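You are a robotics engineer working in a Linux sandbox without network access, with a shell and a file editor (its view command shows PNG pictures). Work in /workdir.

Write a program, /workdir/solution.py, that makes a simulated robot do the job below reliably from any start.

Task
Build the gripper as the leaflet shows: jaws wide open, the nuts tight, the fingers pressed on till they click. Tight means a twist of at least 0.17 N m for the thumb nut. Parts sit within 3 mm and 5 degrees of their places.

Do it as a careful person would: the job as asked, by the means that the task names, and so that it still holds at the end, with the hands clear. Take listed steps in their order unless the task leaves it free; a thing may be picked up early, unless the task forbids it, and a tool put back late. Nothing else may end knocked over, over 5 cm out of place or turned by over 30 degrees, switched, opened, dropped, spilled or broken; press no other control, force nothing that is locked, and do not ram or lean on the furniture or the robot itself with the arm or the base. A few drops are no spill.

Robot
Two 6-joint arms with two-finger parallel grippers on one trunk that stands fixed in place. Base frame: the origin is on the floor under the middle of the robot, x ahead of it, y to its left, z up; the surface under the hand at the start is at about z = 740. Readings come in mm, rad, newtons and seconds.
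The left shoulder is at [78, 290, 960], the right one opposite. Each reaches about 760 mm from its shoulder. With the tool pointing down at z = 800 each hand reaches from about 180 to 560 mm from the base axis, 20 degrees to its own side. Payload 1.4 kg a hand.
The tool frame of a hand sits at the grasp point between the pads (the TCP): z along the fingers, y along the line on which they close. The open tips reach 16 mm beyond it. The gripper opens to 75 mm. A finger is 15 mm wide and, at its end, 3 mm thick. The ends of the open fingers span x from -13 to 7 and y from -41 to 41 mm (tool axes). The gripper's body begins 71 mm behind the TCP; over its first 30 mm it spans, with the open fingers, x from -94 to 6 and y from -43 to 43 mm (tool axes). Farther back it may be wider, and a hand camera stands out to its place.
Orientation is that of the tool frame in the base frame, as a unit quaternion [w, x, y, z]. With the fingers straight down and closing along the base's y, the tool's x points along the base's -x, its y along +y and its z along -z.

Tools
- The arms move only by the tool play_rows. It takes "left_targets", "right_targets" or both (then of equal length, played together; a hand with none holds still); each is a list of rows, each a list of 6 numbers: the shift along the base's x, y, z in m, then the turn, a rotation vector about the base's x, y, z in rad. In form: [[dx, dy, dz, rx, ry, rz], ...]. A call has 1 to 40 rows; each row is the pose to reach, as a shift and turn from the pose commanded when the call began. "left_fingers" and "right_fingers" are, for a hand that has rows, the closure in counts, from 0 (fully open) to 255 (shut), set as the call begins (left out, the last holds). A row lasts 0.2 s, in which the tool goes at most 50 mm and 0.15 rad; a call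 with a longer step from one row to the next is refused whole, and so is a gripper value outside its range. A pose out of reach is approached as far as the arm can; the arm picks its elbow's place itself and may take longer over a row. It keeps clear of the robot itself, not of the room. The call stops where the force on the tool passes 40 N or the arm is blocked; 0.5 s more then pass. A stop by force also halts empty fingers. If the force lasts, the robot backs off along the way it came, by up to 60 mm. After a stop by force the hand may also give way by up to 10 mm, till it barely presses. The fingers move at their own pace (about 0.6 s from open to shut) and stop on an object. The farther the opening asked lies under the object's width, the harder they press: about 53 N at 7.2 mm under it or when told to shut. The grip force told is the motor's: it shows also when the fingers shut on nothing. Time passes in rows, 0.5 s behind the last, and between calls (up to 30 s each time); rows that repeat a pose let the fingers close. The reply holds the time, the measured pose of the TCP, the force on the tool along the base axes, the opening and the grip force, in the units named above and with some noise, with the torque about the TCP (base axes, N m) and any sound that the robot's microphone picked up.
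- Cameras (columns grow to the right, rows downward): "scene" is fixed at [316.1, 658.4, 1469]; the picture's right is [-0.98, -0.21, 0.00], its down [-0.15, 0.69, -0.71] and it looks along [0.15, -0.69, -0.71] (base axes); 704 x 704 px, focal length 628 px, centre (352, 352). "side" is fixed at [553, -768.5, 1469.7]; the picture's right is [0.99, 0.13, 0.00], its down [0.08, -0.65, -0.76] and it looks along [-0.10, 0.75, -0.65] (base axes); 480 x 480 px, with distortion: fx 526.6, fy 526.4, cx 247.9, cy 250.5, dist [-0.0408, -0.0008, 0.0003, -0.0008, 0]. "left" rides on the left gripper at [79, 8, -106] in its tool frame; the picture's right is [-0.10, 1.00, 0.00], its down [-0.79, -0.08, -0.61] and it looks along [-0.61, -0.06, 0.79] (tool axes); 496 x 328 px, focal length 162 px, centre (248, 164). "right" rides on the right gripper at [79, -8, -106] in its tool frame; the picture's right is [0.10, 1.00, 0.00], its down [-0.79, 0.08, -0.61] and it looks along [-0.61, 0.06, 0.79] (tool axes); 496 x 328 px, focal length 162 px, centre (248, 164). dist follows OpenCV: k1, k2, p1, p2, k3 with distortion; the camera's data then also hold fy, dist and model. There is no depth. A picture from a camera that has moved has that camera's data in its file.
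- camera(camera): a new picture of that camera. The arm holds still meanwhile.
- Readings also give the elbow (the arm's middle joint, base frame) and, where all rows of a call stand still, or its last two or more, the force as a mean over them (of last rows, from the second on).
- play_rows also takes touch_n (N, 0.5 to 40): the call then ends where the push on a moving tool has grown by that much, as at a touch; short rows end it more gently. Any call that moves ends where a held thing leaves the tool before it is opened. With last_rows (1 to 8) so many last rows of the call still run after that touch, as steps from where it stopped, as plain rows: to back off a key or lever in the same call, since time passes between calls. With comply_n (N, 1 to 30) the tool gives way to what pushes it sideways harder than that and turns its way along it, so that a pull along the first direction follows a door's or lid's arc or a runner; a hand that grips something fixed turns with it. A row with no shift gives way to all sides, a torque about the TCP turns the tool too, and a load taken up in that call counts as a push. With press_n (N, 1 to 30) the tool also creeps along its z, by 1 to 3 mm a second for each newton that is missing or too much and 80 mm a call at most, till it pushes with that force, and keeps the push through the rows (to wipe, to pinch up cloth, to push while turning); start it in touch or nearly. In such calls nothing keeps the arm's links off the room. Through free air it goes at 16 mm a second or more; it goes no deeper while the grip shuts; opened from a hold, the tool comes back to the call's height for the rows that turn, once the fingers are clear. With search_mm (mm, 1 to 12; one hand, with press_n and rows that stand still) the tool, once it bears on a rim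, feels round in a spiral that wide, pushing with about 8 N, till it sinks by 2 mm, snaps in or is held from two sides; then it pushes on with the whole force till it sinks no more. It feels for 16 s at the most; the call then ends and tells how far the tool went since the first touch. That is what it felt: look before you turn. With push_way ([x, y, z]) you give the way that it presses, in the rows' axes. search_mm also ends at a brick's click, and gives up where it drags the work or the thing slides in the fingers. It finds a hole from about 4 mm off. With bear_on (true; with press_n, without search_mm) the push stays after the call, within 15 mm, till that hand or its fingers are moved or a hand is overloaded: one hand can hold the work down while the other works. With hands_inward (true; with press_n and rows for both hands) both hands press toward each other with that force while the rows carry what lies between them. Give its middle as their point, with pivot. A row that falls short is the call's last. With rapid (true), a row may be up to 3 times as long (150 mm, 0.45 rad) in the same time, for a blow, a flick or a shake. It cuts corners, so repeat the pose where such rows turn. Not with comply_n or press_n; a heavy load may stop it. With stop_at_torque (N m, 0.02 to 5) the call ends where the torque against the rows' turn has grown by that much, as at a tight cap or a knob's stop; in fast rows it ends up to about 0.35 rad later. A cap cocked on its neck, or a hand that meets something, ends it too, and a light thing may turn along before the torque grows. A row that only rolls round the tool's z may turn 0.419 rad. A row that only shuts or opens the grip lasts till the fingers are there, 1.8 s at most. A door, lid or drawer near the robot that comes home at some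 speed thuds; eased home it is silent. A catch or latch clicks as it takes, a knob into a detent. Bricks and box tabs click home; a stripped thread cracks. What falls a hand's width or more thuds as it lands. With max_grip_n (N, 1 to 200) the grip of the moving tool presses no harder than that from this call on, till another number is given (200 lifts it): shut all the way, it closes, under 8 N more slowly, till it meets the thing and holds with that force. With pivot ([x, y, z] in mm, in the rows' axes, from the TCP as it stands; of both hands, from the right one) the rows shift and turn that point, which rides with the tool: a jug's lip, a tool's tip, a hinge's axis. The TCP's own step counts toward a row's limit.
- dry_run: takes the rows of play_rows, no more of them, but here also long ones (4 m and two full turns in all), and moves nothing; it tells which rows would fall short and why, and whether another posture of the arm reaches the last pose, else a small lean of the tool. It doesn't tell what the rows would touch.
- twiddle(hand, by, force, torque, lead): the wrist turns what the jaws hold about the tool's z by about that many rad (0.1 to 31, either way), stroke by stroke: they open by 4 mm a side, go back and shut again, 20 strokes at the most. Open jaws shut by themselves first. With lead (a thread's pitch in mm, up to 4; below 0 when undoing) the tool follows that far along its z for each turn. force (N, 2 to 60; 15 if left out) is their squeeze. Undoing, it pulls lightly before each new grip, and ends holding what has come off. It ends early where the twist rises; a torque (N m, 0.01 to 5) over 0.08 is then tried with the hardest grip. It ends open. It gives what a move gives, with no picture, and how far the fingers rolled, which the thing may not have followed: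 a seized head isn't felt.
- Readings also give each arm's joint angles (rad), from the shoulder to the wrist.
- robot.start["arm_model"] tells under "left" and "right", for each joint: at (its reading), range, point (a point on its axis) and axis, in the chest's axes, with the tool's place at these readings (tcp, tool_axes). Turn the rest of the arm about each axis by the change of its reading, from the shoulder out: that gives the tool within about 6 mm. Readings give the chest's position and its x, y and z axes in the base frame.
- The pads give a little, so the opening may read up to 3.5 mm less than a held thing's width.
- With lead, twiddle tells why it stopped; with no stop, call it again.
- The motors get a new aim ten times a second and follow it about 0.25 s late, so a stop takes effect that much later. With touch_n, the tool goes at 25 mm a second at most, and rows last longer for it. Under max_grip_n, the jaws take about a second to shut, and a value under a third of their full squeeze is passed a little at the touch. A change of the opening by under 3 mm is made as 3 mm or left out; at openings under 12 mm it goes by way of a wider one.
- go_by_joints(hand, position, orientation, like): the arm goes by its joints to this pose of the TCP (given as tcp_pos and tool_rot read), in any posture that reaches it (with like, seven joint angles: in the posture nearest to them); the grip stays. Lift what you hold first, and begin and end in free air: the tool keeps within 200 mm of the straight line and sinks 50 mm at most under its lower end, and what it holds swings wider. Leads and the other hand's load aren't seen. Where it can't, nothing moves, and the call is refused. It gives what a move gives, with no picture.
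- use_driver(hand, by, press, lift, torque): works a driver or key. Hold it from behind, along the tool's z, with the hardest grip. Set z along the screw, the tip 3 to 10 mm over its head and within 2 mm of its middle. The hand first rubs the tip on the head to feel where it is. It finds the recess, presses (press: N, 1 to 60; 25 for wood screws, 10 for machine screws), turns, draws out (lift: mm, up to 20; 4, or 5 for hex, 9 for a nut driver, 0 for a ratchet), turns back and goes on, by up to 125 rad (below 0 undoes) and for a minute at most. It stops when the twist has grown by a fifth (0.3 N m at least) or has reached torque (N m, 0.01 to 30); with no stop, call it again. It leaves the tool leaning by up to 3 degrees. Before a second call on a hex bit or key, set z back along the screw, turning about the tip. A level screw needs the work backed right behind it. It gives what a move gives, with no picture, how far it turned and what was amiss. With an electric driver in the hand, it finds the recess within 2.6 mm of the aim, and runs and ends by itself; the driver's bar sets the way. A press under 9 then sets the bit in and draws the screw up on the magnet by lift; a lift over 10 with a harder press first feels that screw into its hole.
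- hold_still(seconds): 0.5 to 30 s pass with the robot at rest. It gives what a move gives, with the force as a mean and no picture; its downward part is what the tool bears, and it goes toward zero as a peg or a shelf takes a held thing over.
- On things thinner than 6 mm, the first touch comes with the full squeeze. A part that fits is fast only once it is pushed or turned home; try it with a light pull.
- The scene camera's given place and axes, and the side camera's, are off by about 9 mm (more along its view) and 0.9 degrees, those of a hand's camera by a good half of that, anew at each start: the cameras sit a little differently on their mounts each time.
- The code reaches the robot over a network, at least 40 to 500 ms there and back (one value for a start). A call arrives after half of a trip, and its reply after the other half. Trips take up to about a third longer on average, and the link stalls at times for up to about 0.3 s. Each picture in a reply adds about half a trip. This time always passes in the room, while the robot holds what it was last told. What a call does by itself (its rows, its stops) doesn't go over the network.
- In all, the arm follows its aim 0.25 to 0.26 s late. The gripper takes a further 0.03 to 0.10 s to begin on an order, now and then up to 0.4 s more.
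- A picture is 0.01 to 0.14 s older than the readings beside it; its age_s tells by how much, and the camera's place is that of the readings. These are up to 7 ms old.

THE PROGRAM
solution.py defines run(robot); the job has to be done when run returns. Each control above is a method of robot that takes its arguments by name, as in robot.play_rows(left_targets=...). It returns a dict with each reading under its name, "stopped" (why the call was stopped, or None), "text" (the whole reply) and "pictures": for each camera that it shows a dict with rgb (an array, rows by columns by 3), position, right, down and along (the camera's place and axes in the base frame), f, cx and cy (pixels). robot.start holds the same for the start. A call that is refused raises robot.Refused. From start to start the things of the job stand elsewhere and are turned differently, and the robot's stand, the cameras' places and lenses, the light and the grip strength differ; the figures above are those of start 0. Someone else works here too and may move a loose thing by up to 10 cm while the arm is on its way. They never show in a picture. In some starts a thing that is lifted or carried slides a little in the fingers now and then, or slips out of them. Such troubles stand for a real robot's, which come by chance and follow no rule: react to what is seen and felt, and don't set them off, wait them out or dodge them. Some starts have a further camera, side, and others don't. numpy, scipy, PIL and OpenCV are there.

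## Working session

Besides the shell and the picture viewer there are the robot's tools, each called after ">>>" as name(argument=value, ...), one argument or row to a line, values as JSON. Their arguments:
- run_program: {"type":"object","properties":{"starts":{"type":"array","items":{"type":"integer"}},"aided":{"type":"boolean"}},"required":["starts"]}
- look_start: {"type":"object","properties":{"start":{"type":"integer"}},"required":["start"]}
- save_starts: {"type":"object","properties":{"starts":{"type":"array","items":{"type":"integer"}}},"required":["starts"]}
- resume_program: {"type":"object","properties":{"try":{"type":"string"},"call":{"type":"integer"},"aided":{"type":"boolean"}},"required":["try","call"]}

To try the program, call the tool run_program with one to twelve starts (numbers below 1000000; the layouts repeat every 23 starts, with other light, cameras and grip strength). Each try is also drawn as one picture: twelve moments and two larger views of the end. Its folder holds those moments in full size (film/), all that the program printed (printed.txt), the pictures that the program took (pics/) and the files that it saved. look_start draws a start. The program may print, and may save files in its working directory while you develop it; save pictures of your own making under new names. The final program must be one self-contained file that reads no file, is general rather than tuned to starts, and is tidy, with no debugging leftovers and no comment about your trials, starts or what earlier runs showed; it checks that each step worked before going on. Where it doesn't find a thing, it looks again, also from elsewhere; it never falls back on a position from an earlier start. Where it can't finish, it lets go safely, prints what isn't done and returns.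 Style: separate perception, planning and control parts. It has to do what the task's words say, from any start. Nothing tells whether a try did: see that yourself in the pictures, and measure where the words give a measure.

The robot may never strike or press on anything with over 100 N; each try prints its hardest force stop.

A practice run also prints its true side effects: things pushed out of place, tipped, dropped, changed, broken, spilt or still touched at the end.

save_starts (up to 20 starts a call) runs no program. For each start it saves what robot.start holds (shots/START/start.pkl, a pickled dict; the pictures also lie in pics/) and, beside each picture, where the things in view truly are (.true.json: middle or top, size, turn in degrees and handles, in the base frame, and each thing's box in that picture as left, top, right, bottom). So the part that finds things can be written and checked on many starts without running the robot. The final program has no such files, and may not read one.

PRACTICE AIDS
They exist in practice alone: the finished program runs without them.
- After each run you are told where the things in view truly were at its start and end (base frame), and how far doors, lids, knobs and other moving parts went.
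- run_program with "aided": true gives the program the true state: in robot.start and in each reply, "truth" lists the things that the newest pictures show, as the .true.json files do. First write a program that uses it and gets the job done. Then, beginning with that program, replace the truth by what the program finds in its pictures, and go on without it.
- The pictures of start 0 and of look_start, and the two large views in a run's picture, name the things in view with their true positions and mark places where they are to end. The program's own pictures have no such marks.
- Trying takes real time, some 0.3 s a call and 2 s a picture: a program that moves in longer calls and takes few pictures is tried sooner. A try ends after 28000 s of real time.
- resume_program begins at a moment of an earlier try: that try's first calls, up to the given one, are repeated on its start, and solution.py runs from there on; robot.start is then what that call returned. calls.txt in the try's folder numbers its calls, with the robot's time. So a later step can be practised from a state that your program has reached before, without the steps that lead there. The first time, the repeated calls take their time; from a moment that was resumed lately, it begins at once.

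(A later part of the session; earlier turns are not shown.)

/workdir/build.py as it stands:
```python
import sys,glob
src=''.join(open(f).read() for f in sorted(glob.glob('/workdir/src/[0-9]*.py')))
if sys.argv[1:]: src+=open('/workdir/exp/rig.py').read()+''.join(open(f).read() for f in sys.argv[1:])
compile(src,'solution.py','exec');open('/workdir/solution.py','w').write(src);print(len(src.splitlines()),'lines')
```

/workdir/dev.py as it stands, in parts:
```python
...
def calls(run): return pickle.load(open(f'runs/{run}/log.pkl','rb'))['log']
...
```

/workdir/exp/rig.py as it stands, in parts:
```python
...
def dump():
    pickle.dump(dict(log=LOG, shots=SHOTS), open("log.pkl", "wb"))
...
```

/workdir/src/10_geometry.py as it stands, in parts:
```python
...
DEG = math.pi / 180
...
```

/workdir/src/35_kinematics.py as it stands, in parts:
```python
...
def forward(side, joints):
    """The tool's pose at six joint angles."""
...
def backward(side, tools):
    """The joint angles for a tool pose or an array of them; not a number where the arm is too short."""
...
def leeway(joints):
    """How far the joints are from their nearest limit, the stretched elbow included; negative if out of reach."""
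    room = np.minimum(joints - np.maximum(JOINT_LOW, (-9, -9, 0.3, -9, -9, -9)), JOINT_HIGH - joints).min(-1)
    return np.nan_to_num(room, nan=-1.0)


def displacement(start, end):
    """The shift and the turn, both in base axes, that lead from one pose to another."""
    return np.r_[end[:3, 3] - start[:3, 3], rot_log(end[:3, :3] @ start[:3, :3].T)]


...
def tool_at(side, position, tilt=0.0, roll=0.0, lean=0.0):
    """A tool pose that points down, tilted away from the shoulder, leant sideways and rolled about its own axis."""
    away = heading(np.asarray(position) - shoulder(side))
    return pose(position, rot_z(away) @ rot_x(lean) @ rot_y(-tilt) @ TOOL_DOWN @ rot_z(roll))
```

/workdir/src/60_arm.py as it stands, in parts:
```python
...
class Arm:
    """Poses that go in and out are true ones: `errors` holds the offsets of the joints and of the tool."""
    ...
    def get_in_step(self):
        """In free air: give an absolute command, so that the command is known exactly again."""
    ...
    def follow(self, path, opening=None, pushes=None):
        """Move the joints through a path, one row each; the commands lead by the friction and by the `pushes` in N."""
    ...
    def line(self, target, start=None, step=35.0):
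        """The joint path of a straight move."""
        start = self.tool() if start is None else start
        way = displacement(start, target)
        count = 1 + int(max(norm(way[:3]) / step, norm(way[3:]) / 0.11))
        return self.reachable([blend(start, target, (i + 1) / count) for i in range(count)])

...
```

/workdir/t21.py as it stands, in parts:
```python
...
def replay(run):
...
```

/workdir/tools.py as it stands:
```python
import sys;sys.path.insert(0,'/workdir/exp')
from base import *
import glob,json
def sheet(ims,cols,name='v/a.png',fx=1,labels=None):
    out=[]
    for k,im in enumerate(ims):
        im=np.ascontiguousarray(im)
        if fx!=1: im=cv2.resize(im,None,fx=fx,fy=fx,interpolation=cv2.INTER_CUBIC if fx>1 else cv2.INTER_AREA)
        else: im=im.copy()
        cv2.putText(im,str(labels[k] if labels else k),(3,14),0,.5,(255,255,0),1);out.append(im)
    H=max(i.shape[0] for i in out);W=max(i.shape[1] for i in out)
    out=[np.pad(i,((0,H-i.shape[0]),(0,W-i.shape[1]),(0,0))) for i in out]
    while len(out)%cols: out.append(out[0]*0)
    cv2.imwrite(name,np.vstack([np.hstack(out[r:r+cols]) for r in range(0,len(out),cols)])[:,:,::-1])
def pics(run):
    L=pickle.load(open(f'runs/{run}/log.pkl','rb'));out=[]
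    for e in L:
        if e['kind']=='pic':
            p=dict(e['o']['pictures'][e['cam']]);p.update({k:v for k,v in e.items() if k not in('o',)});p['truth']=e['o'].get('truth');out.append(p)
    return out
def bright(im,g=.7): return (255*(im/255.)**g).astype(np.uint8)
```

```bash
cd /workdir && cat runs/010_start22/printed.txt | head -60 | cut -c1-170; head -50 runs/010_start22/calls.txt | cut -c1-200
```

```text
   4 mount 0.81
   9 mount 0.71
   9 found finger 0 [579.93 328.54 751.94]
   9 found finger 0 [603.83 -10.   751.29]
   9 found nut 0 [ 349.41 -271.53  747.29]
   9 found nut 0 [ 406.87 -303.96  747.18]
  17 palm left 0.94 499 [ 0.23  0.07 -0.18  0.11 -0.22  0.  ] -0.23
  22 palm left 0.94 508 [ 0.29 -0.03  0.95 -0.3  -0.02 -0.05] -0.39
  27 palm left 0.91 494 [-0.   -0.27 -0.49 -0.02 -0.18 -0.17] -0.33
  30 palm left 0.96 417 [-0.32 -0.39 -0.3  -0.26  0.19 -0.06] -0.41
  33 palm left 0.97 406 [0.05 1.27 0.85 0.32 0.04 0.18] -0.45
  36 palm left 0.97 409 [-0.19 -0.18 -0.56 -0.02  0.11 -0.02] -0.41
  36 [ -0.11   6.89   7.58  77.01  -8.76 -14.53   0.82  -0.17   1.31  -0.03  -0.2   -0.2 ] [ 304.33 -111.97   -1.24]
  47 palm right 0.96 456 [-0.01 -0.05 -0.05 -0.49  0.33  0.06] -0.16
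  51 palm right 0.94 494 [-0.05  0.02  0.22 -0.31  0.04  0.07] -0.14
  57 palm right 0.97 516 [-0.35 -0.05  0.08 -0.02  0.52 -0.03] -0.1
  60 palm right 0.97 412 [ 0.37  0.09 -0.05  0.   -0.04 -0.08] -0.22
  63 palm right 0.98 404 [-0.69 -0.12 -0.18 -0.15  0.1   0.09] -0.21
  65 palm right 0.99 387 [ 0.28  0.54 -0.11  0.06 -0.04  0.1 ] -0.18
  65 [ 26.99  -7.06  12.7    6.95 -35.04  10.86   0.38   0.76  -0.14   0.68   0.12   0.12] [ 314.1  -107.63   -1.22]
  65 checkpoint 32
  65 == wheel right direct 0.05 tilt 0 0 w 20 cpu 0.43
  71 hover [ 3.11 -3.1  -0.44  2.03  0.13  1.22] [-15.28  27.58 -47.01  30.35  34.1  -36.91]
  71 part wheel 1.0 79 [-4.82  4.84  1.62 -0.03 -0.04  0.  ]
  74 touch -0.33
  74 landed [-3.07 -2.5   0.  ] [-1.2 -1.1  5.4]
  77 touch -0.08
  77 landed [-3.14 -1.9   0.  ] [0.  0.2 6.9]
  80 touch 0.07
  80 landed [-1.79 -1.25  0.  ] [-0.7  0.2  6.5]
  82 closed 18.6 20 [ 4.91  0.    5.82  3.25 -0.45  2.12]
  88 hover [ 0.57 -1.08 -3.01 -0.52  2.11  1.55] [ -8.64  33.93 -29.41  31.93  13.94 -37.01]
  88 palm right 0.93 314 [-0.01 -1.34  0.17 -0.34  0.24  0.18] -0.18
  88 load 0.83 52 [-6.11 -0.2  -0.47 -0.37 -0.07  0.02]
  92 peck [ 2.76 -1.24 21.24 -2.38 -0.6   1.05] [-1.3  0.2 17.6]
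  92 palm right 0.98 289 [-0.2  -0.78 -0.72 -0.29  0.31  0.2 ] -0.2
  92 load 0.88 52 [ 0.05 -0.   -0.17 -0.32 -0.53  0.06]
  92 seen [ 2.93 -1.54 22.53 -2.46 -0.12  0.92]
  95 peck [ 1.92 -1.49 22.46 -2.42 -0.51  1.08] [-1.   1.6 18.7]
  95 palm right 0.98 288 [ 0.17 -0.5  -0.71 -0.29  0.31  0.09] -0.19
  95 load 0.86 51 [ 0.04  0.15 -0.15 -0.48 -0.42  0.06]
  95 seen [ 1.5  -1.77 22.7  -2.63  0.    1.09]
  99 peck [ 1.44 -0.52 22.65 -2.43 -0.53  1.19] [-0.8  0.9 18. ]
  99 palm right 0.98 291 [ 0.01 -0.39 -0.53 -0.2   0.19  0.09] -0.2
  99 load 0.92 51 [ 0.06  0.06 -0.16 -0.43 -0.27  0.04]
  99 seen [ 1.65 -0.57 22.72 -2.76 -0.01  1.11]
 102 peck [ 2.13  0.12 22.75 -2.15 -0.64  1.04] [-1.1  0.2 16. ]
 102 palm right 0.98 292 [-0.11 -0.43 -0.45 -0.26  0.26  0.17] -0.2
 102 load 0.92 48 [ 0.05 -0.01 -0.15 -0.35 -0.22  0.03]
 102 seen [ 2.17  0.13 22.87 -2.29 -0.38  0.9 ]
 106 peck [ 2.74 -2.58 23.17 -2.17 -0.66  1.09] [-1.2  1.  17.9]
 106 palm right 0.98 290 [ 0.32 -0.4  -0.34 -0.21  0.18  0.03] -0.2
 106 load 0.94 49 [ 0.08  0.08 -0.14 -0.32 -0.16  0.03]
 106 seen [ 2.43 -2.57 23.23 -2.41 -0.32  1.17]
 110 peck [ 3.06 -1.72 22.99 -2.34 -0.79  1.22] [-2.1  1.4 17.8]
 110 palm right 0.97 290 [ 0.59 -0.17 -0.49 -0.22  0.16  0.02] -0.2
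 110 load 0.94 49 [ 0.06 -0.01 -0.14 -0.27 -0.12  0.03]
 110 seen [ 2.77 -1.95 23.3  -2.5  -0.56  1.19]
Traceback (most recent call last):
  File "solution.py", line 1438, in run
1 0.8 s go_by_joints
2 4.1 s play_rows
3 4.2 s camera
4 5.4 s go_by_joints
5 8.7 s play_rows
6 8.8 s camera
7 9.2 s camera
8 17.2 s play_rows
9 17.3 s camera
10 21.6 s play_rows
11 21.7 s camera
12 27.1 s play_rows
13 27.2 s camera
14 29.9 s play_rows
15 30.0 s camera
16 33.2 s play_rows
17 33.4 s camera
18 36.3 s play_rows
19 36.5 s camera
20 41.9 s play_rows
21 46.6 s play_rows
22 46.8 s camera
23 51.1 s play_rows
24 51.2 s camera
25 56.6 s play_rows
26 56.7 s camera
27 60.4 s play_rows
28 60.5 s camera
29 62.8 s play_rows
30 62.9 s camera
31 65.4 s play_rows
32 65.5 s camera
33 70.6 s play_rows
34 70.8 s camera
35 73.9 s play_rows
36 77.2 s play_rows
37 80.4 s play_rows
38 81.6 s play_rows
39 82.9 s play_rows
40 88.4 s play_rows
41 88.5 s camera
42 91.8 s play_rows
43 92.0 s camera
44 95.4 s play_rows
45 95.5 s camera
46 98.9 s play_rows
47 99.0 s camera
48 102.4 s play_rows
49 102.6 s camera
50 106.0 s play_rows
```

```bash
cd /workdir && cat runs/010_start3/printed.txt | cut -c1-150 | tail -110
```

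```text
 150 closed 18.5 20 [ 1.6   0.    1.61 -0.03  0.64 -0.05]
 158 hover [-0.22  1.02  2.15  0.28 -0.17  0.29] [ 1.3  -5.84  2.91 -1.98  1.38 -3.66]
 158 palm right 0.79 525 [ 0.46 -0.17  0.02  0.36 -0.31  0.26] -0.38
 158 load 0.81 47 [-0.33 -0.04  0.06 -0.01 -0.08  0.  ]
 162 peck [ 0.94 -0.08  1.1   0.03  0.12 -0.26] [0.9 0.8 1.2]
 164 seated [ 1.2  -0.17 -2.28  0.11  0.04 -0.24] [-0.76 -1.62  6.04]
 168 == wheel right relay 3.95 tilt 35 35 w 20 cpu 0.61
 174 hover [ 1.6   0.25  4.24  0.12 -0.3  -0.14] [ -0.11  -0.82 -13.02   8.2   -0.35   2.67]
 174 part wheel 0.99 78 [-9.67 -5.54 -4.52 -0.02 -0.13  0.  ]
 178 touch -1.51
 178 landed [ 1.21 -0.56 -0.85] [-4.1 -0.9  6.7]
 180 closed 18.5 20 [ 2.47  0.    1.18 -0.44  0.54  0.  ]
 187 hover [ 0.73 -0.28  2.02  0.08  0.04 -0.13] [-1.61 -3.07 -2.28  4.6   0.72  1.32]
 187 load 0.6 53 [-2.48  0.5   1.41 -0.19  0.09  0.13]
 191 put [-0.49  0.95 -1.92 -0.05 -0.08 -0.23]
 194 == wheel left direct 0.01 tilt 0 0 w 20 cpu 0.07
 206 hover [ 1.8   0.42  0.27  0.08 -0.22  0.03] [ 1.43  2.03 -5.47  0.28  2.54  0.98]
 206 part wheel 1.0 80 [-1.68 -2.98 -0.35  0.   -0.06 -0.  ]
 210 touch -0.29
 210 landed [ 1.01  0.56 -0.  ] [-0.1 -0.7  6.4]
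 212 closed 18.7 20 [-0.01  0.    0.89 -0.12  0.05 -0.16]
 218 hover [ 0.11 -0.29 -0.   -0.23 -0.18 -0.33] [-0.44 -4.22  6.81 -7.5  -1.34  5.41]
 218 palm left 0.87 679 [ 0.01 -0.07  0.22  0.42  0.12 -0.26] -0.23
 218 load 0.96 46 [-0.58  0.09 -0.03  0.18 -0.11  0.  ]
 222 peck [ 0.08  0.24  1.7  -0.01 -0.06  0.08] [-0.5 -0.4  1.2]
 224 seated [-0.28  0.57 -0.99 -0.19  0.02 -0.04] [-1.55  0.63  6.09]
 227 checkpoint 87
 227 == pinion right relay 11.68 tilt 50 50 w 34 cpu 0.16
 240 hover [-0.43  1.42  3.45  0.12  0.12  0.09] [  1.6   -2.36 -10.22  14.09   1.83   2.18]
 240 part pinion 0.76 148 [-5.51 -4.43 -4.09 -0.03 -0.39 -0.59]
 244 touch -0.14
 244 landed [-1.94  1.64  2.34] [-8.4 -3.6  5.2]
 248 touch -0.12
 248 landed [-2.38  2.7   2.86] [-7.8 -4.4  5.1]
 252 touch -0.02
 252 landed [-2.77  2.19  3.34] [-5.6 -3.7  2.7]
 256 touch 0.01
 256 landed [-2.27  2.52  2.74] [-8.2 -3.5  5.5]
 258 closed 32.5 34 [ 5.62  0.   -3.18 -0.25  1.47 -0.1 ]
 266 hover [-3.2  -1.56 -5.17 -0.57  0.91 -0.19] [ 2.21 11.42  0.79  6.55 -5.72  1.67]
 266 load 0.87 271 [-1.2  -0.19 -0.09  0.84  1.45 -0.75]
 270 put [ 5.87  1.81 -2.41  0.5  -1.46 -0.02]
 273 == pinion right direct 0.07 tilt 0 0 w 34 cpu 0.02
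 279 hover [ 1.13  0.83 -1.41  0.13 -0.21 -0.09] [ 0.32  3.37 -0.53 -7.09  0.45  1.83]
 279 part pinion 0.66 255 [-2.29 -1.2  -0.35  0.06 -0.07  0.62]
 283 touch -2.79
 283 landed [ 0.76 -0.34 -0.  ] [ 0.7 -0.2  6.4]
 285 closed 32.8 34 [-0.07  0.    1.26 -0.    0.02 -0.01]
 292 hover [ 0.73  0.36  0.07  0.36 -0.26 -0.05] [ -0.75  -6.47  11.27 -12.63  -0.36   0.05]
 292 palm right 0.86 651 [ 0.3   0.9   0.13  0.4  -0.06  0.23] -0.35
 292 load 0.76 157 [-0.71  0.08 -0.02 -0.12  0.17  0.05]
 296 peck [ 1.04 -0.41  2.44 -0.31 -0.11 -0.1 ] [0.8 0.6 1.1]
 298 seated [ 0.88 -0.42 -1.53 -0.21 -0.08 -0.13] [-0.47 -0.06  6.34]
 301 checkpoint 112
 301 == rack left direct 0.03 tilt 0 0 w 9.6 cpu 0.02
 313 hover [ 0.67  0.98  0.07  0.2  -0.21  0.17] [ 1.11 -0.89  0.51 -4.31  2.05 -1.95]
 313 part rack 0.49 272 [ 2.65  1.84  0.14  0.   -0.   -1.02]
 316 landed [-1.6   0.15 -0.63] [0.6 0.  1.2]
 318 closed 9.1 9.6 [1.94 0.   1.11 0.03 0.13 0.  ]
 325 hover [ 1.17  0.17 -0.93 -0.34 -0.12  0.15] [ 3.29 -1.33  5.22 -9.4  -3.11  0.73]
 325 palm left 0.78 585 [-0.24  0.14  0.13  0.67  0.05 -0.27] -0.23
 325 load 0.26 228 [-0.3  -0.02 -0.35 -0.01 -0.01 -0.12]
 325 host pinion 0.5 227 [-0.02  0.14 -0.02 -0.01 -0.    0.43]
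 325 rack x 8.36
 329 peck [-0.78  0.44  1.66 -0.15  0.04 -0.05] [-0.8 -0.3  0.1]
 331 seated [-1.06  0.32 -0.58 -0.26 -0.01 -0.12] [ 0.26 -0.84  7.19]
 334 == rack left direct 0.8 tilt 15 15 w 9.6 cpu 0.02
 340 hover [-2.35  0.1  -0.73  0.02  0.35  0.09] [-0.27 -5.9  13.91 -1.59 -0.04 -1.9 ]
 340 part rack 0.96 211 [-3.39 -0.2   0.24 -0.09  0.   -0.68]
 344 landed [-0.43 -1.51 -1.15] [-1.  -0.1  1.5]
 345 closed 9.1 9.6 [ 1.09  0.    2.8  -0.19  0.2   0.14]
 352 hover [-0.85  0.47 -1.63  0.51  0.39 -0.07] [-2.1   9.19 -5.17  6.76  2.87 -0.31]
 352 palm left 0.82 444 [ 0.12  0.97 -0.52  0.25  0.07 -0.  ] -0.2
 352 load 0.36 106 [-0.05  0.97 -1.06 -0.18 -0.27 -0.79]
 352 host pinion 0.36 157 [ 0.01 -0.05  0.01  0.01 -0.   -0.8 ]
 352 rack x 8.57
 357 peck [ 1.07  0.26  3.35  0.17 -0.16 -0.07] [0.2 1.7 0.9]
 358 seated [-0.37  0.23 -0.3   0.11 -0.13 -0.08] [-0.96  1.19  9.52]
 362 checkpoint 135
 362 == keeper right direct 0.21 tilt 0 0 w 31 cpu 0.04
 374 hover [-0.64  0.12 -1.71  0.    0.31 -0.18] [-0.14  5.84 -3.88  3.02  1.93  3.05]
 374 part keeper 0.75 202 [-9.78 -5.99 -2.55 -0.49  0.06 -0.16]
 378 landed [-0.68 -0.91 -0.64] [ 0.1 -0.6  1. ]
 380 closed 29.6 31 [ 0.41  0.    1.52 -0.22  0.27  0.14]
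 386 hover [ 1.46  1.21 -0.86  0.24  0.03  0.04] [-2.4   4.73 -5.65 -2.43  2.57 -3.01]
 386 palm right 0.76 410 [ 0.67  0.12 -0.12  0.26 -0.3   0.23] -0.24
 386 load 0.78 124 [-0.23 -0.01 -1.35 -0.05  0.78 -0.4 ]
 390 peck [-0.28  0.43  5.08  0.12  0.3  -0.01] [1.3 0.5 1.6]
 392 seated [-0.77  0.45  1.85 -0.27  0.74  0.07] [-0.94 -0.2   7.57]
 395 == keeper right direct 0.78 tilt 10 10 w 31 cpu 0.03
 400 hover [-1.96 -1.39 -3.06 -0.26  0.59  0.08] [-1.    5.07  2.32  4.17 -1.83 -2.56]
 400 part keeper 0.86 148 [-6.87 -6.19 -1.48 -0.8   0.25 -0.22]
 404 landed [-0.45 -0.94 -1.16] [-0.5  0.   1.1]
 406 closed 29.4 31 [ 0.46  0.    1.62 -0.4   0.01  0.02]
 412 hover [-0.83  1.6   0.8   0.11 -0.01 -0.04] [ 2.88  1.39 -5.9   2.37  0.69  3.79]
 412 load 0.86 126 [ 0.67  0.1   1.39 -0.21  0.03 -0.05]
Traceback (most recent call last):
  File "solution.py", line 1438, in run
    try: main(Spy(robot))
         ~~~~^^^^^^^^^^^^
  File "solution.py", line 1495, in main
    if direct: insert(H, arm, slot)
               ~~~~~~^^^^^^^^^^^^^^
  File "solution.py", line 1458, in insert
    palm, picture = H.see_both(arm); slot = see_host(H, palm, picture, kind, slot)
                    ~~~~~~~~~~^^^^^
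  File "solution.py", line 1336, in see_both
    keep("both", picture, arm=arm.name, bodies=[("palm", palm), (load.part.kind, arm.tool() @ load.pose)] + [(p.kind, palm @ p.pose) for p in self.wor
                                                                                                                      ~~~~~^~~~~~~~
ValueError: matmul: Input operand 0 does not have enough dimensions (has 0, gufunc core with signature (n?,k),(k,m?)->(n?,m?) requires 1)
```

```bash
cd /workdir && cat t21.py; python3 t21.py 010_start22 | cut -c1-170 | head -50
```

```text
from dev import *
import base
def replay(run):
    L=calls(run);cmd={};out=[]
    for e in L:
        kw,o=e['kw'],e['o']
        if e['name']=='go_by_joints': cmd[kw['hand']]=base.pose(base.quat(kw['orientation']),kw['position'])
        if e['name']=='play_rows':
            for h in SIDES:
                if h+'_targets' in kw:
                    C=cmd[h];Ts=[base.pose(base.expm(r[3:])@C[:3,:3],C[:3,3]+1000*np.array(r[:3])) for r in kw[h+'_targets']];cmd[h]=Ts[-1]
                    out.append(dict(h=h,Q=backward(SIDES[h],np.array(Ts)),q=base.uni(h,o[h+'_joint angles']),o=o,n=e['n'],kw=kw))
    return out
if __name__=='__main__':
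  for e in replay(sys.argv[1]):
    Q=e['Q']
    if len(Q)>6 and e['h']=='right':
        T=forward(-1,e['q'])
        print(e['n'],'r %.0f z %.0f'%(norm(T[:2,3]-(60,-300)),T[2,3]),'rate',((Q[-2]-Q[-3])*1000).round().astype(int),'lead',((Q[-1]-e['q'])*1000).round().astype(int))
5 r 252 z 954 rate [-32 -24  33  -8   1  53] lead [ -3 -24  22 -20   7  24]
21 r 318 z 867 rate [ 95  17  -3 -14   0   2] lead [  3  15 -10 -12  -7   8]
23 r 338 z 840 rate [-17   1   9 -13   1  71] lead [-3 19 11 -9  8 16]
25 r 326 z 840 rate [ 15   0   0   2  -1 -84] lead [  4  -3   1   5 -11 -19]
27 r 316 z 817 rate [ 0 68  0  0  0  0] lead [ -6  21  10 -21   8   9]
29 r 318 z 812 rate [ 29   7  -3   0 -58  50] lead [ 34  23 -17   0 -72  64]
31 r 329 z 815 rate [-37  13 -30  36  53  -4] lead [ 19   3  -7   4 -39  43]
33 r 425 z 805 rate [0 0 0 0 0 0] lead [ 21  -6  57 -43 -45  49]
35 r 418 z 756 rate [  0  10   2 -12   0   0] lead [ 25  14  62 -73 -51  53]
36 r 419 z 756 rate [  0  12   3 -15   0   0] lead [ 22  11  66 -76 -46  48]
37 r 417 z 756 rate [  0  12   3 -15   0   0] lead [ 20  24  45 -62 -46  45]
40 r 277 z 804 rate [0 0 0 0 0 0] lead [ 17 -15  40 -48 -27  51]
42 r 270 z 793 rate [  0  14   5 -19   0   0] lead [  17   31   69 -130  -17   42]
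44 r 270 z 793 rate [  0  14   5 -19   0   0] lead [  16   34   69 -134  -18   41]
46 r 271 z 793 rate [  0  14   5 -19   0   0] lead [  15   31   74 -136  -19   42]
48 r 272 z 793 rate [  0  14   5 -19   0   0] lead [  17   35   71 -132  -15   40]
50 r 269 z 793 rate [  0  14   5 -19   0   0] lead [  15   43   59 -129  -15   40]
52 r 270 z 793 rate [  0  14   5 -19   0   0] lead [  14   39   66 -133  -15   43]
```

```bash
cd /workdir && python3 - <<'E' 2>&1 | cut -c1-600
from dev import *
L=calls('010_start22')
for c in L[:6]:
    print(c['n'],c['name'],{k:(v if len(str(v))<200 else len(v)) for k,v in c['kw'].items()}); print('   ',c['o'].get('text','')[:500].replace('\n',' | '))
L=calls('010_start3')
import collections
T=collections.defaultdict(list)
for c in L: T[c['name']].append(c['t1']-c['t0'])
for k,v in T.items(): print(k,len(v),np.sum(v),np.mean(v))
print(L[-1]['t1']-L[0]['t0'])
E
```

```text
1 go_by_joints {'hand': 'left', 'position': [273.43203576080253, 441.9556665023582, 956.972640652486], 'orientation': [-0.004929585278865409, -0.004550776958740064, 0.999976473205933, 0.0014292140057587403]}
    time_s: 0.8 | left_tcp_pos: [272.5, 441.6, 955.4] | left_tool_rot: [-0.009, -0.004, 1.0, 0.0] | left_ft_force: [-0.5, -0.2, 0.2] | left_ft_torque: [-0.02, 0.0, 0.0] | left_grip_width: 75.0 | left_finger_force: 0.0 | left_joint angles: [-0.501, 0.099, 0.0, 1.822, 1.236, 1.578, -0.492] | left_elbow: [100.9, 322.1, 1223.0] | right_tcp_pos: [303.2, -543.7, 959.6] | right_tool_rot: [0.002, 0.006, 1.0, -0.006] | right_ft_force: [-0.2, 0.5, -0.8] | right_ft_torque: [-0.01, 0.03, 0.01] | right_grip_width: 75.0 | right_finger_force
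2 play_rows {'left_fingers': 0, 'left_targets': 13}
    time_s: 4.1 | left_tcp_pos: [169.7, 526.3, 953.6] | left_tool_rot: [0.009, -0.528, 0.849, 0.005] | left_ft_force: [1.1, 1.4, 0.7] | left_ft_torque: [0.01, 0.01, 0.0] | left_grip_width: 75.0 | left_finger_force: 0.1 | left_joint angles: [-1.121, 0.075, 0.0, 1.848, 1.197, 1.569, -0.009] | left_elbow: [77.1, 335.8, 1223.0] | right_tcp_pos: [303.3, -543.6, 959.6] | right_tool_rot: [0.002, 0.005, 1.0, -0.006] | right_ft_force: [0.4, 0.3, 0.4] | right_ft_torque: [-0.02, 0.01, -0.03] | right_grip_width: 75.0 | right_finger_force:
3 camera {'camera': 'left'}
    taken
4 go_by_joints {'hand': 'right', 'position': [303.8476561337546, -544.1464999584244, 961.6691493111617], 'orientation': [0.0042425007068521165, 0.006054617185146072, 0.9999359673854671, -0.0085676091988259]}
    time_s: 5.4 | left_tcp_pos: [170.1, 526.0, 953.5] | left_tool_rot: [0.009, -0.533, 0.846, 0.005] | left_ft_force: [2.4, 0.9, 0.5] | left_ft_torque: [0.06, 0.0, -0.03] | left_grip_width: 75.0 | left_finger_force: 0.1 | left_joint angles: [-1.121, 0.075, 0.0, 1.848, 1.197, 1.569, 0.003] | left_elbow: [77.1, 335.8, 1223.0] | right_tcp_pos: [303.3, -543.6, 959.7] | right_tool_rot: [0.002, 0.005, 1.0, -0.007] | right_ft_force: [-0.1, 0.5, -0.5] | right_ft_torque: [0.0, 0.01, 0.02] | right_grip_width: 75.0 | right_finger_force: 
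5 play_rows {'right_fingers': 0, 'right_targets': 13}
    time_s: 8.7 | left_tcp_pos: [169.9, 526.0, 953.5] | left_tool_rot: [0.009, -0.533, 0.846, 0.005] | left_ft_force: [0.8, 1.1, 0.5] | left_ft_torque: [0.02, 0.05, -0.04] | left_grip_width: 75.0 | left_finger_force: 0.0 | left_joint angles: [-1.121, 0.075, 0.0, 1.848, 1.197, 1.569, 0.003] | left_elbow: [77.1, 335.8, 1223.0] | right_tcp_pos: [170.1, -527.2, 954.1] | right_tool_rot: [0.007, 0.527, 0.85, 0.0] | right_ft_force: [1.2, -1.1, 0.3] | right_ft_torque: [0.0, 0.04, 0.04] | right_grip_width: 75.0 | right_finger_force: 0.
6 camera {'camera': 'right'}
    taken
go_by_joints 2 1.7767908573150635 0.8883954286575317
play_rows 115 408.168292760849 3.5492895022682522
camera 37 50.14079308509827 1.3551565698675208
471.59408378601074
```

```bash
cd /workdir && python3 - <<'E' 2>&1 | cut -c1-900
from dev import *
import t21
L=calls('010_start22')
for c in L[26:31]:
    o=c['o']
    print(c['n'],c['name'],{k:(v if len(str(v))<100 else len(v)) for k,v in c['kw'].items()}, o.get('stopped'))
    t=o.get('text','')
    print('   ',' | '.join(l for l in t.split('\n') if not l.startswith(('left','chest'))))
for e in t21.replay('010_start22'):
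    if e['n'] in (27,29): print(e['Q'], e['q']); print(np.array([forward(-1,q)[:3,3] for q in e['Q']]))
E
```

```text
27 play_rows {'right_targets': 14} None
    time_s: 60.4 | right_tcp_pos: [309.2, -106.0, 817.3] | right_tool_rot: [0.243, -0.304, 0.915, 0.103] | right_ft_force: [-0.8, -0.2, 1.3] | right_ft_torque: [-0.05, 0.01, 0.0] | right_grip_width: 75.0 | right_finger_force: 0.1 | right_joint angles: [0.639, 0.117, 0.0, 2.464, 0.028, 1.529, 0.009] | right_elbow: [101.1, -269.9, 1222.0] | right joints allow a turn about the tool's z of: [2.094, -2.094]
28 camera {'camera': 'right'} None
    taken
29 play_rows {'right_targets': 8} None
    time_s: 62.8 | right_tcp_pos: [303.1, -95.4, 811.9] | right_tool_rot: [0.287, -0.204, 0.936, 0.005] | right_ft_force: [-0.8, -1.6, 0.5] | right_ft_torque: [-0.02, 0.02, 0.0] | right_grip_width: 75.0 | right_finger_force: 0.1 | right_joint angles: [0.819, 0.164, 0.0, 2.447, 0.03, 1.878, 0.309] | right_elbow: [103.0, -253.9, 1220.0] | right hand out of reach, approached as far as the arm can: row 7 (row 7: the arm would meet the robot's body; short by 2.0 mm and 0.052 rad) | right joints allow a turn about the tool's z of: [0.0, -2.443]
30 camera {'camera': 'right'} None
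    taken
31 play_rows {'right_targets': 8} None
    time_s: 65.4 | right_tcp_pos: [327.0, -108.7, 815.2] | right_tool_rot: [0.14, -0.16, 0.97, 0.118] | right_ft_force: [-1.7, -1.1, -0.2] | right_ft_torque: [0.0, -0.06, -0.02] | right_grip_width: 75.0 | right_finger_force: 0.1 | right_joint angles: [0.532, 0.274, 0.0, 2.227, 0.291, 1.452, 0.225] | right_elbow: [138.9, -254.0, 1213.9] | right joints allow a turn about the tool's z of: [1.92, -2.443]
[[ 0.806  0.384  1.868  0.84   0.007 -0.887]
 [ 0.778  0.344  1.921  0.772  0.035 -0.815]
 [ 0.763  0.296  1.978  0.693  0.036 -0.729]
 [ 0.748  0.261  2.035  0.614  0.038 -0.643]
 [ 0.733  0.231  2.092  0.535  0.04  -0.557]
 [ 0.718  0.2    2.149  0.457  0.041 -0.472]
 [ 0.703  0.17   2.206  0.378  0.043 -0.386]
 [ 0.688  0.14   2.263  0.299  0.044 -0.3  ]
 [ 0.673  0.11   2.32   0.22   0.046 -0.214]
 [ 0.659  0.084  2.377  0.141  0.047 -0.128]
 [ 0.644  0.072  2.434  0.062  0.049 -0.042]
 [ 0.633  0.07   2.474  0.007  0.05   0.018]
 [ 0.633  0.138  2.474  0.007  0.05   0.018]
 [ 0.633  0.138  2.474  0.007  0.05   0.018]] [0.639 0.117 2.464 0.028 0.042 0.009]
[[ 313.17   -84.019  855.556]
 [ 314.074  -86.393  854.709]
 [ 316.199  -87.109  856.709]
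 [ 317.195  -88.626  854.702]
 [ 317.733  -90.29   851.605]
 [ 318.172  -91.789  848.909]
 [ 318.526  -93.146  846.658]
 [ 318.802  -94.389  844.898]
 [ 319.001  -95.552  843.673]
 [ 318.686  -97.005  841.597]
 [ 316.908  -99.462  835.896]
 [ 314.958 -101.622  830.651]
 [ 307.252 -107.278  810.232]
 [ 307.252 -107.278  810.232]]
[[ 0.676  0.145  2.445  0.029 -0.03   0.071]
 [ 0.706  0.152  2.443  0.029 -0.088  0.121]
 [ 0.735  0.159  2.44   0.029 -0.147  0.172]
 [ 0.764  0.166  2.437  0.029 -0.205  0.222]
 [ 0.794  0.173  2.435  0.03  -0.263  0.272]
 [ 0.823  0.18   2.432  0.03  -0.321  0.322]
 [ 0.853  0.187  2.43   0.03  -0.379  0.373]
 [ 0.853  0.187  2.43   0.03  -0.379  0.373]] [ 0.819  0.164  2.447  0.03  -0.307  0.309]
[[ 310.416 -101.467  813.858]
 [ 309.37   -99.856  812.68 ]
 [ 308.4    -98.173  811.821]
 [ 307.498  -96.409  811.283]
 [ 306.657  -94.555  811.072]
 [ 305.867  -92.602  811.192]
 [ 305.116  -90.541  811.649]
 [ 305.116  -90.541  811.649]]
```

View /workdir/start0/pics/000_scene.png

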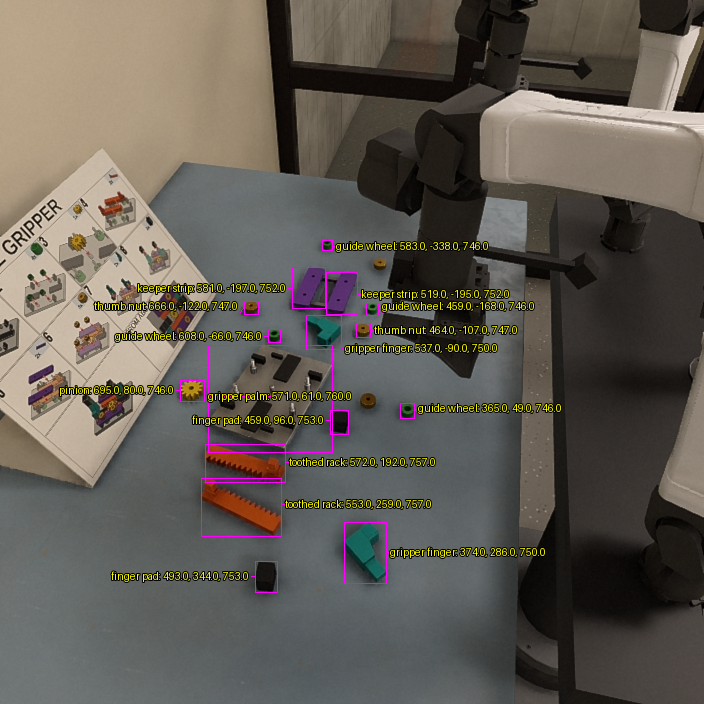

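```bash
cd /workdir && cat tools.py truth.py | cut -c1-220; cat t23.py | cut -c1-260; cat fake.py | cut -c1-240
```

```text
import sys;sys.path.insert(0,'/workdir/exp')
from base import *
import glob,json
def sheet(ims,cols,name='v/a.png',fx=1,labels=None):
    out=[]
    for k,im in enumerate(ims):
        im=np.ascontiguousarray(im)
        if fx!=1: im=cv2.resize(im,None,fx=fx,fy=fx,interpolation=cv2.INTER_CUBIC if fx>1 else cv2.INTER_AREA)
        else: im=im.copy()
        cv2.putText(im,str(labels[k] if labels else k),(3,14),0,.5,(255,255,0),1);out.append(im)
    H=max(i.shape[0] for i in out);W=max(i.shape[1] for i in out)
    out=[np.pad(i,((0,H-i.shape[0]),(0,W-i.shape[1]),(0,0))) for i in out]
    while len(out)%cols: out.append(out[0]*0)
    cv2.imwrite(name,np.vstack([np.hstack(out[r:r+cols]) for r in range(0,len(out),cols)])[:,:,::-1])
def pics(run):
    L=pickle.load(open(f'runs/{run}/log.pkl','rb'));out=[]
    for e in L:
        if e['kind']=='pic':
            p=dict(e['o']['pictures'][e['cam']]);p.update({k:v for k,v in e.items() if k not in('o',)});p['truth']=e['o'].get('truth');out.append(p)
    return out
def bright(im,g=.7): return (255*(im/255.)**g).astype(np.uint8)
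import json, glob, numpy as np
def things(i, folder='shots'):
    out=[]
    for f in sorted(glob.glob(f'{folder}/{i}/pics/000_*.true.json')):
        for t in json.load(open(f))['things']:
            if not any(o['name']==t['name'] and o['centre']==t['centre'] for o in out): out.append(t)
    return sorted(out,key=lambda t:t['name'])
from dev import *
import time,fake
from truth import things
exec(open('exp/rig.py').read());exec(open('exp/e5.py').read())
for i in map(int,sys.argv[1:]):
    r=fake.Fake(i);H=Handler(r);W=H.world
    for t in things(i):
        k=NAME.get(t['name']);at=pose((*t['centre'][:2],0),rot_z(t['yaw']*DEG))
        if k=='palm': W.calibration.move_palm(raised(at,TABLE_Z))
        elif k and k!='finger': W.loose.append(Part(k,at@RESTS[k][0][0]))
    f,F=pickle.load(open(f'v/det{i}.pkl','rb'));shift=(W.palm-f.pose)[:3,3]*(1,1,0)
    for k,rr,fit in F:
        p=Part(k,shifted(fit.pose,shift),rr)
        if k in('finger','nut','pinion') and all(norm((p.middle()-q.middle())[:2])>20 for q in W.loose): W.loose.append(p)
    out=[];t0=time.time()
    for kind in('wheel','pinion','rack','keeper','nut','finger','pad'):
        while slots(W,kind):
            goals=[W.palm@s@S for s in slots(W,kind) for S in SYMMETRIES[kind]]
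            for part in sorted((p for p in W.loose if p.kind==kind),key=lambda p:min(norm(p.middle()-shoulder(s)) for s in(1,-1))-1000*getattr(p,'relayed',0)):
                T=H.terrain(part)
                move=best_move(H.arms,T,kind,[part.pose@S for S in SYMMETRIES[kind]],goals,STEEP[kind]*DEG);direct=np.isfinite(move.cost)
                if not direct: move=plan_relay(H.arms,T,part,goals,STEEP[kind]*DEG)
                if np.isfinite(move.cost): break
            else: out.append('NO '+kind);break
            tilt=lambda f:round(math.degrees(math.acos(-(f@move.grip.tool)[2,2]*.99999)))
            out.append(f"{kind[:3]}{'' if direct else '>'}{move.arm.name[0].upper()}{tilt(move.start)}/{tilt(move.goal)}({move.cost:.0f})")
            if direct: W.loose.remove(part);part.pose=inverse(W.palm)@move.goal;W.fitted.append(part)
            else: part.pose=move.goal;part.relayed=1
    print(i,' '.join(out),'%.0fs'%(time.time()-t0))
"""A crude stand-in for the robot: ideal motion, pictures from the start; only to catch coding slips."""
import pickle,sys,numpy as np,importlib.util,os
sys.path.insert(0,'/workdir');sys.path.insert(0,'/workdir/exp')
import base
from truth import things
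class Fake:
    class Refused(Exception): pass
    def __init__(s,i):
        s.start=pickle.load(open(f'/workdir/shots/{i}/start.pkl','rb'));s.start['truth']=things(i,'/workdir/shots');s.o=dict(s.start);s.T={h:base.readT(s.o,h) for h in base.SH};s.t=0
    def rep(s):
        for h,T in s.T.items(): s.o[h+'_joint angles']=base.raw(h,base.ik(h,T));s.o[h+'_tcp_pos']=list(T[:3,3])
        s.o['time_s']=s.t;s.o['stopped']=None;return {k:v for k,v in s.o.items() if k!='pictures'}
    def go_by_joints(s,hand,position,orientation): s.T[hand]=base.pose(base.quat(orientation),position);return s.rep()
    def camera(s,camera): return dict(pictures=s.start['pictures'])
    def play_rows(s,**k):
        for h in s.T:
            if h+'_targets' in k:
                r=np.array(k[h+'_targets'][-1]);T=s.T[h];s.T[h]=base.pose(base.expm(r[3:])@T[:3,:3],T[:3,3]+1000*r[:3]);s.t+=.5+.2*len(k[h+'_targets'])
                if h+'_fingers' in k: s.o[h+'_grip_width']=max(20,75*(1-k[h+'_fingers']/255))
        return s.rep()
if __name__=='__main__':
    sp=importlib.util.spec_from_file_location('s','/workdir/solution.py');m=importlib.util.module_from_spec(sp);sp.loader.exec_module(m)
    os.makedirs('/tmp/f',exist_ok=True);os.chdir('/tmp/f');m.run(Fake(int(sys.argv[1])))
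```

```bash
cd /workdir && cat > exp/e6.py <<'E'


def run(robot):
    rng = np.random.default_rng(0); out = []
    arm = Arm(robot, 'right'); arm.get_in_step()
    other = Arm(robot, 'left'); other.get_in_step(); other.follow(other.line(tool_at(1, (170, 525, 950))))
    arm.follow(arm.line(tool_at(-1, (420, -250, 880))))
    t0 = time.time()
    while len(out) < 900 and time.time() - t0 < 300:
        tool = tool_at(-1, (rng.uniform(170, 400), rng.uniform(-560, 200), rng.uniform(750, 900)), rng.uniform(-10, 50) * DEG, rng.uniform(-110, 110) * DEG, rng.uniform(-20, 20) * DEG * (rng.random() < .5))
        q = backward(-1, tool)
        if leeway(q) < .05: continue
        o = robot.dry_run(right_targets=[(displacement(arm.command, tool) / (1000, 1000, 1000, 1, 1, 1)).tolist()])
        out.append((tool, q, o.get('text')))
    pickle.dump(out, open('dry.pkl', 'wb')); print(len(out), time.time() - t0)
E
python3 build.py exp/e6.py
```

```text
1425 lines
```

>>> run_program(
  starts=[3],
  aided=true,
)

```text
start 3: the program ran to its end; ended at 330 s after 658 calls; force stops 0; side effects: none; picture: runs/011_start3/film.png
truly, at the start (base frame, mm): gripper palm middle [346.0, 68.0, 760.0], turned 115.0 degrees; pinion middle [686.0, -38.0, 746.0], turned 114.0 degrees; toothed rack middle [620.0, 256.0, 757.0], turned 32.0 degrees; finger pad middle [468.0, 259.0, 753.0], turned 78.0 degrees; keeper strip middle [506.0, -174.0, 752.0], turned -102.0 degrees; toothed rack middle [386.0, 435.0, 757.0], turned -172.0 degrees; finger pad middle [579.0, 27.0, 753.0], turned -158.0 degrees; keeper strip middle [566.0, -187.0, 752.0], turned -102.0 degrees; guide wheel middle [364.0, -98.0, 746.0], turned -42.0 degrees; guide wheel middle [483.0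, -6.0, 746.0], turned 60.0 degrees; guide wheel middle [672.0, -197.0, 746.0], turned -150.0 degrees; guide wheel middle [537.0, -56.0, 746.0], turned -101.0 degrees; gripper finger middle [539.0, 130.0, 750.0], turned 27.0 degrees; gripper finger middle [681.0, 36.0, 750.0], turned -164.0 degrees; thumb nut middle [628.0, -380.0, 747.0], turned 79.0 degrees; thumb nut middle [255.0, -152.0, 747.0], turned 79.0 degrees
truly, at the end (base frame, mm): gripper palm middle [346.0, 68.0, 760.0], turned 115.0 degrees; pinion middle [686.0, -38.0, 746.0], turned 114.0 degrees; toothed rack middle [620.0, 256.0, 757.0], turned 32.0 degrees; finger pad middle [468.0, 259.0, 753.0], turned 78.0 degrees; keeper strip middle [506.0, -174.0, 752.0], turned -102.0 degrees; toothed rack middle [386.0, 435.0, 757.0], turned -172.0 degrees; finger pad middle [579.0, 27.0, 753.0], turned -158.0 degrees; keeper strip middle [566.0, -187.0, 752.0], turned -102.0 degrees; guide wheel middle [364.0, -98.0, 746.0], turned -42.0 degrees; guide wheel middle [483.0, -6.0, 746.0], turned 60.0 degrees; guide wheel middle [672.0, -197.0, 746.0], turned -150.0 degrees; guide wheel middle [537.0, -56.0, 746.0], turned -101.0 degrees; gripper finger middle [539.0, 130.0, 750.0], turned 27.0 degrees; gripper finger middle [681.0, 36.0, 750.0], turned -164.0 degrees; thumb nut middle [628.0, -380.0, 747.0], turned 79.0 degrees; thumb nut middle [255.0, -152.0, 747.0], turned 79.0 degrees
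654 300.24504590034485
```

```bash
cd /workdir && python3 - <<'E' 2>&1 | cut -c1-300
from dev import *
import re,collections
D=pickle.load(open('runs/011_start3/dry.pkl','rb'))
C=collections.Counter(re.sub(r'[-\d.]+','N',t) for _,_,t in D)
for k,v in C.most_common(12): print(v,repr(k))
E
```

```text
535 'every row is in reach'
72 "right hand would fall short: row N (row N: the arm would meet the robot's body; short by N mm and N rad; no clear posture reaches the last pose from here; it does with the tool turned by [N, N, N] rad about the base axes)"
46 "right hand would fall short: row N (row N: the arm would meet the robot's body; short by N mm and N rad; no clear posture reaches the last pose from here)"
1 "right hand would fall short: row N (row N: the arm would meet the robot's body; short by N mm and N rad; another posture of the arm reaches the last pose)"
```

```bash
cd /workdir && cat > t24.py <<'E'
from dev import *
import re
D=pickle.load(open('runs/011_start3/dry.pkl','rb'))
T=np.array([d[0] for d in D]);Q=np.array([d[1] for d in D]);bad=np.array(['body' in d[2] for d in D])
short=np.array([float(re.search(r'short by ([\d.]+)',d[2]).group(1)) if 'short' in d[2] else 0 for d in D])
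# best single tool-frame point & plane x / z threshold
from scipy.optimize import differential_evolution
def feat(p):
    P=T[:,:3,:3]@p[:3]+T[:,:3,3]
    return P
for name,p in dict(cam=(79,-8,-106),wrist=(-44,0,-166),tcp=(0,0,0),back=(-94,0,-90),elb=(-44,0,-240)).items():
    P=feat(np.array(p,float))
    o=np.argsort(P[:,0]);err=[(np.sum(bad!=(P[:,0]<x)),x) for x in range(0,400,2)]
    print(name,min(err),bad.sum())
img=np.full((900,1500,3),255,np.uint8)
for k,p in enumerate([(79,-8,-106),(-44,0,-166),(0,0,0)]):
    P=feat(np.array(p,float))
    for x,b in zip(P,bad):
        c=(255,0,0) if b else (0,150,0)
        cv2.circle(img,(int(k*500+x[0]),int(x[1]*.6+400)),2,c,-1)
        cv2.circle(img,(int(k*500+x[0]),int(880-(x[2]-740))),2,c,-1)
    for x in range(0,500,100): cv2.line(img,(k*500+x,0),(k*500+x,900),(200,200,200))
    for y in range(-600,300,100): cv2.line(img,(k*500,int(y*.6+400)),(k*500+480,int(y*.6+400)),(200,200,200))
    for z in range(740,1100,100): cv2.line(img,(k*500,880-(z-740)),(k*500+480,880-(z-740)),(200,200,250))
cv2.imwrite('v/a.png',img[:,:,::-1])
E
python3 t24.py
```

```text
cam (np.int64(105), 100) 119
wrist (np.int64(80), 178) 119
tcp (np.int64(82), 198) 119
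back (np.int64(88), 186) 119
elb (np.int64(92), 150) 119
```

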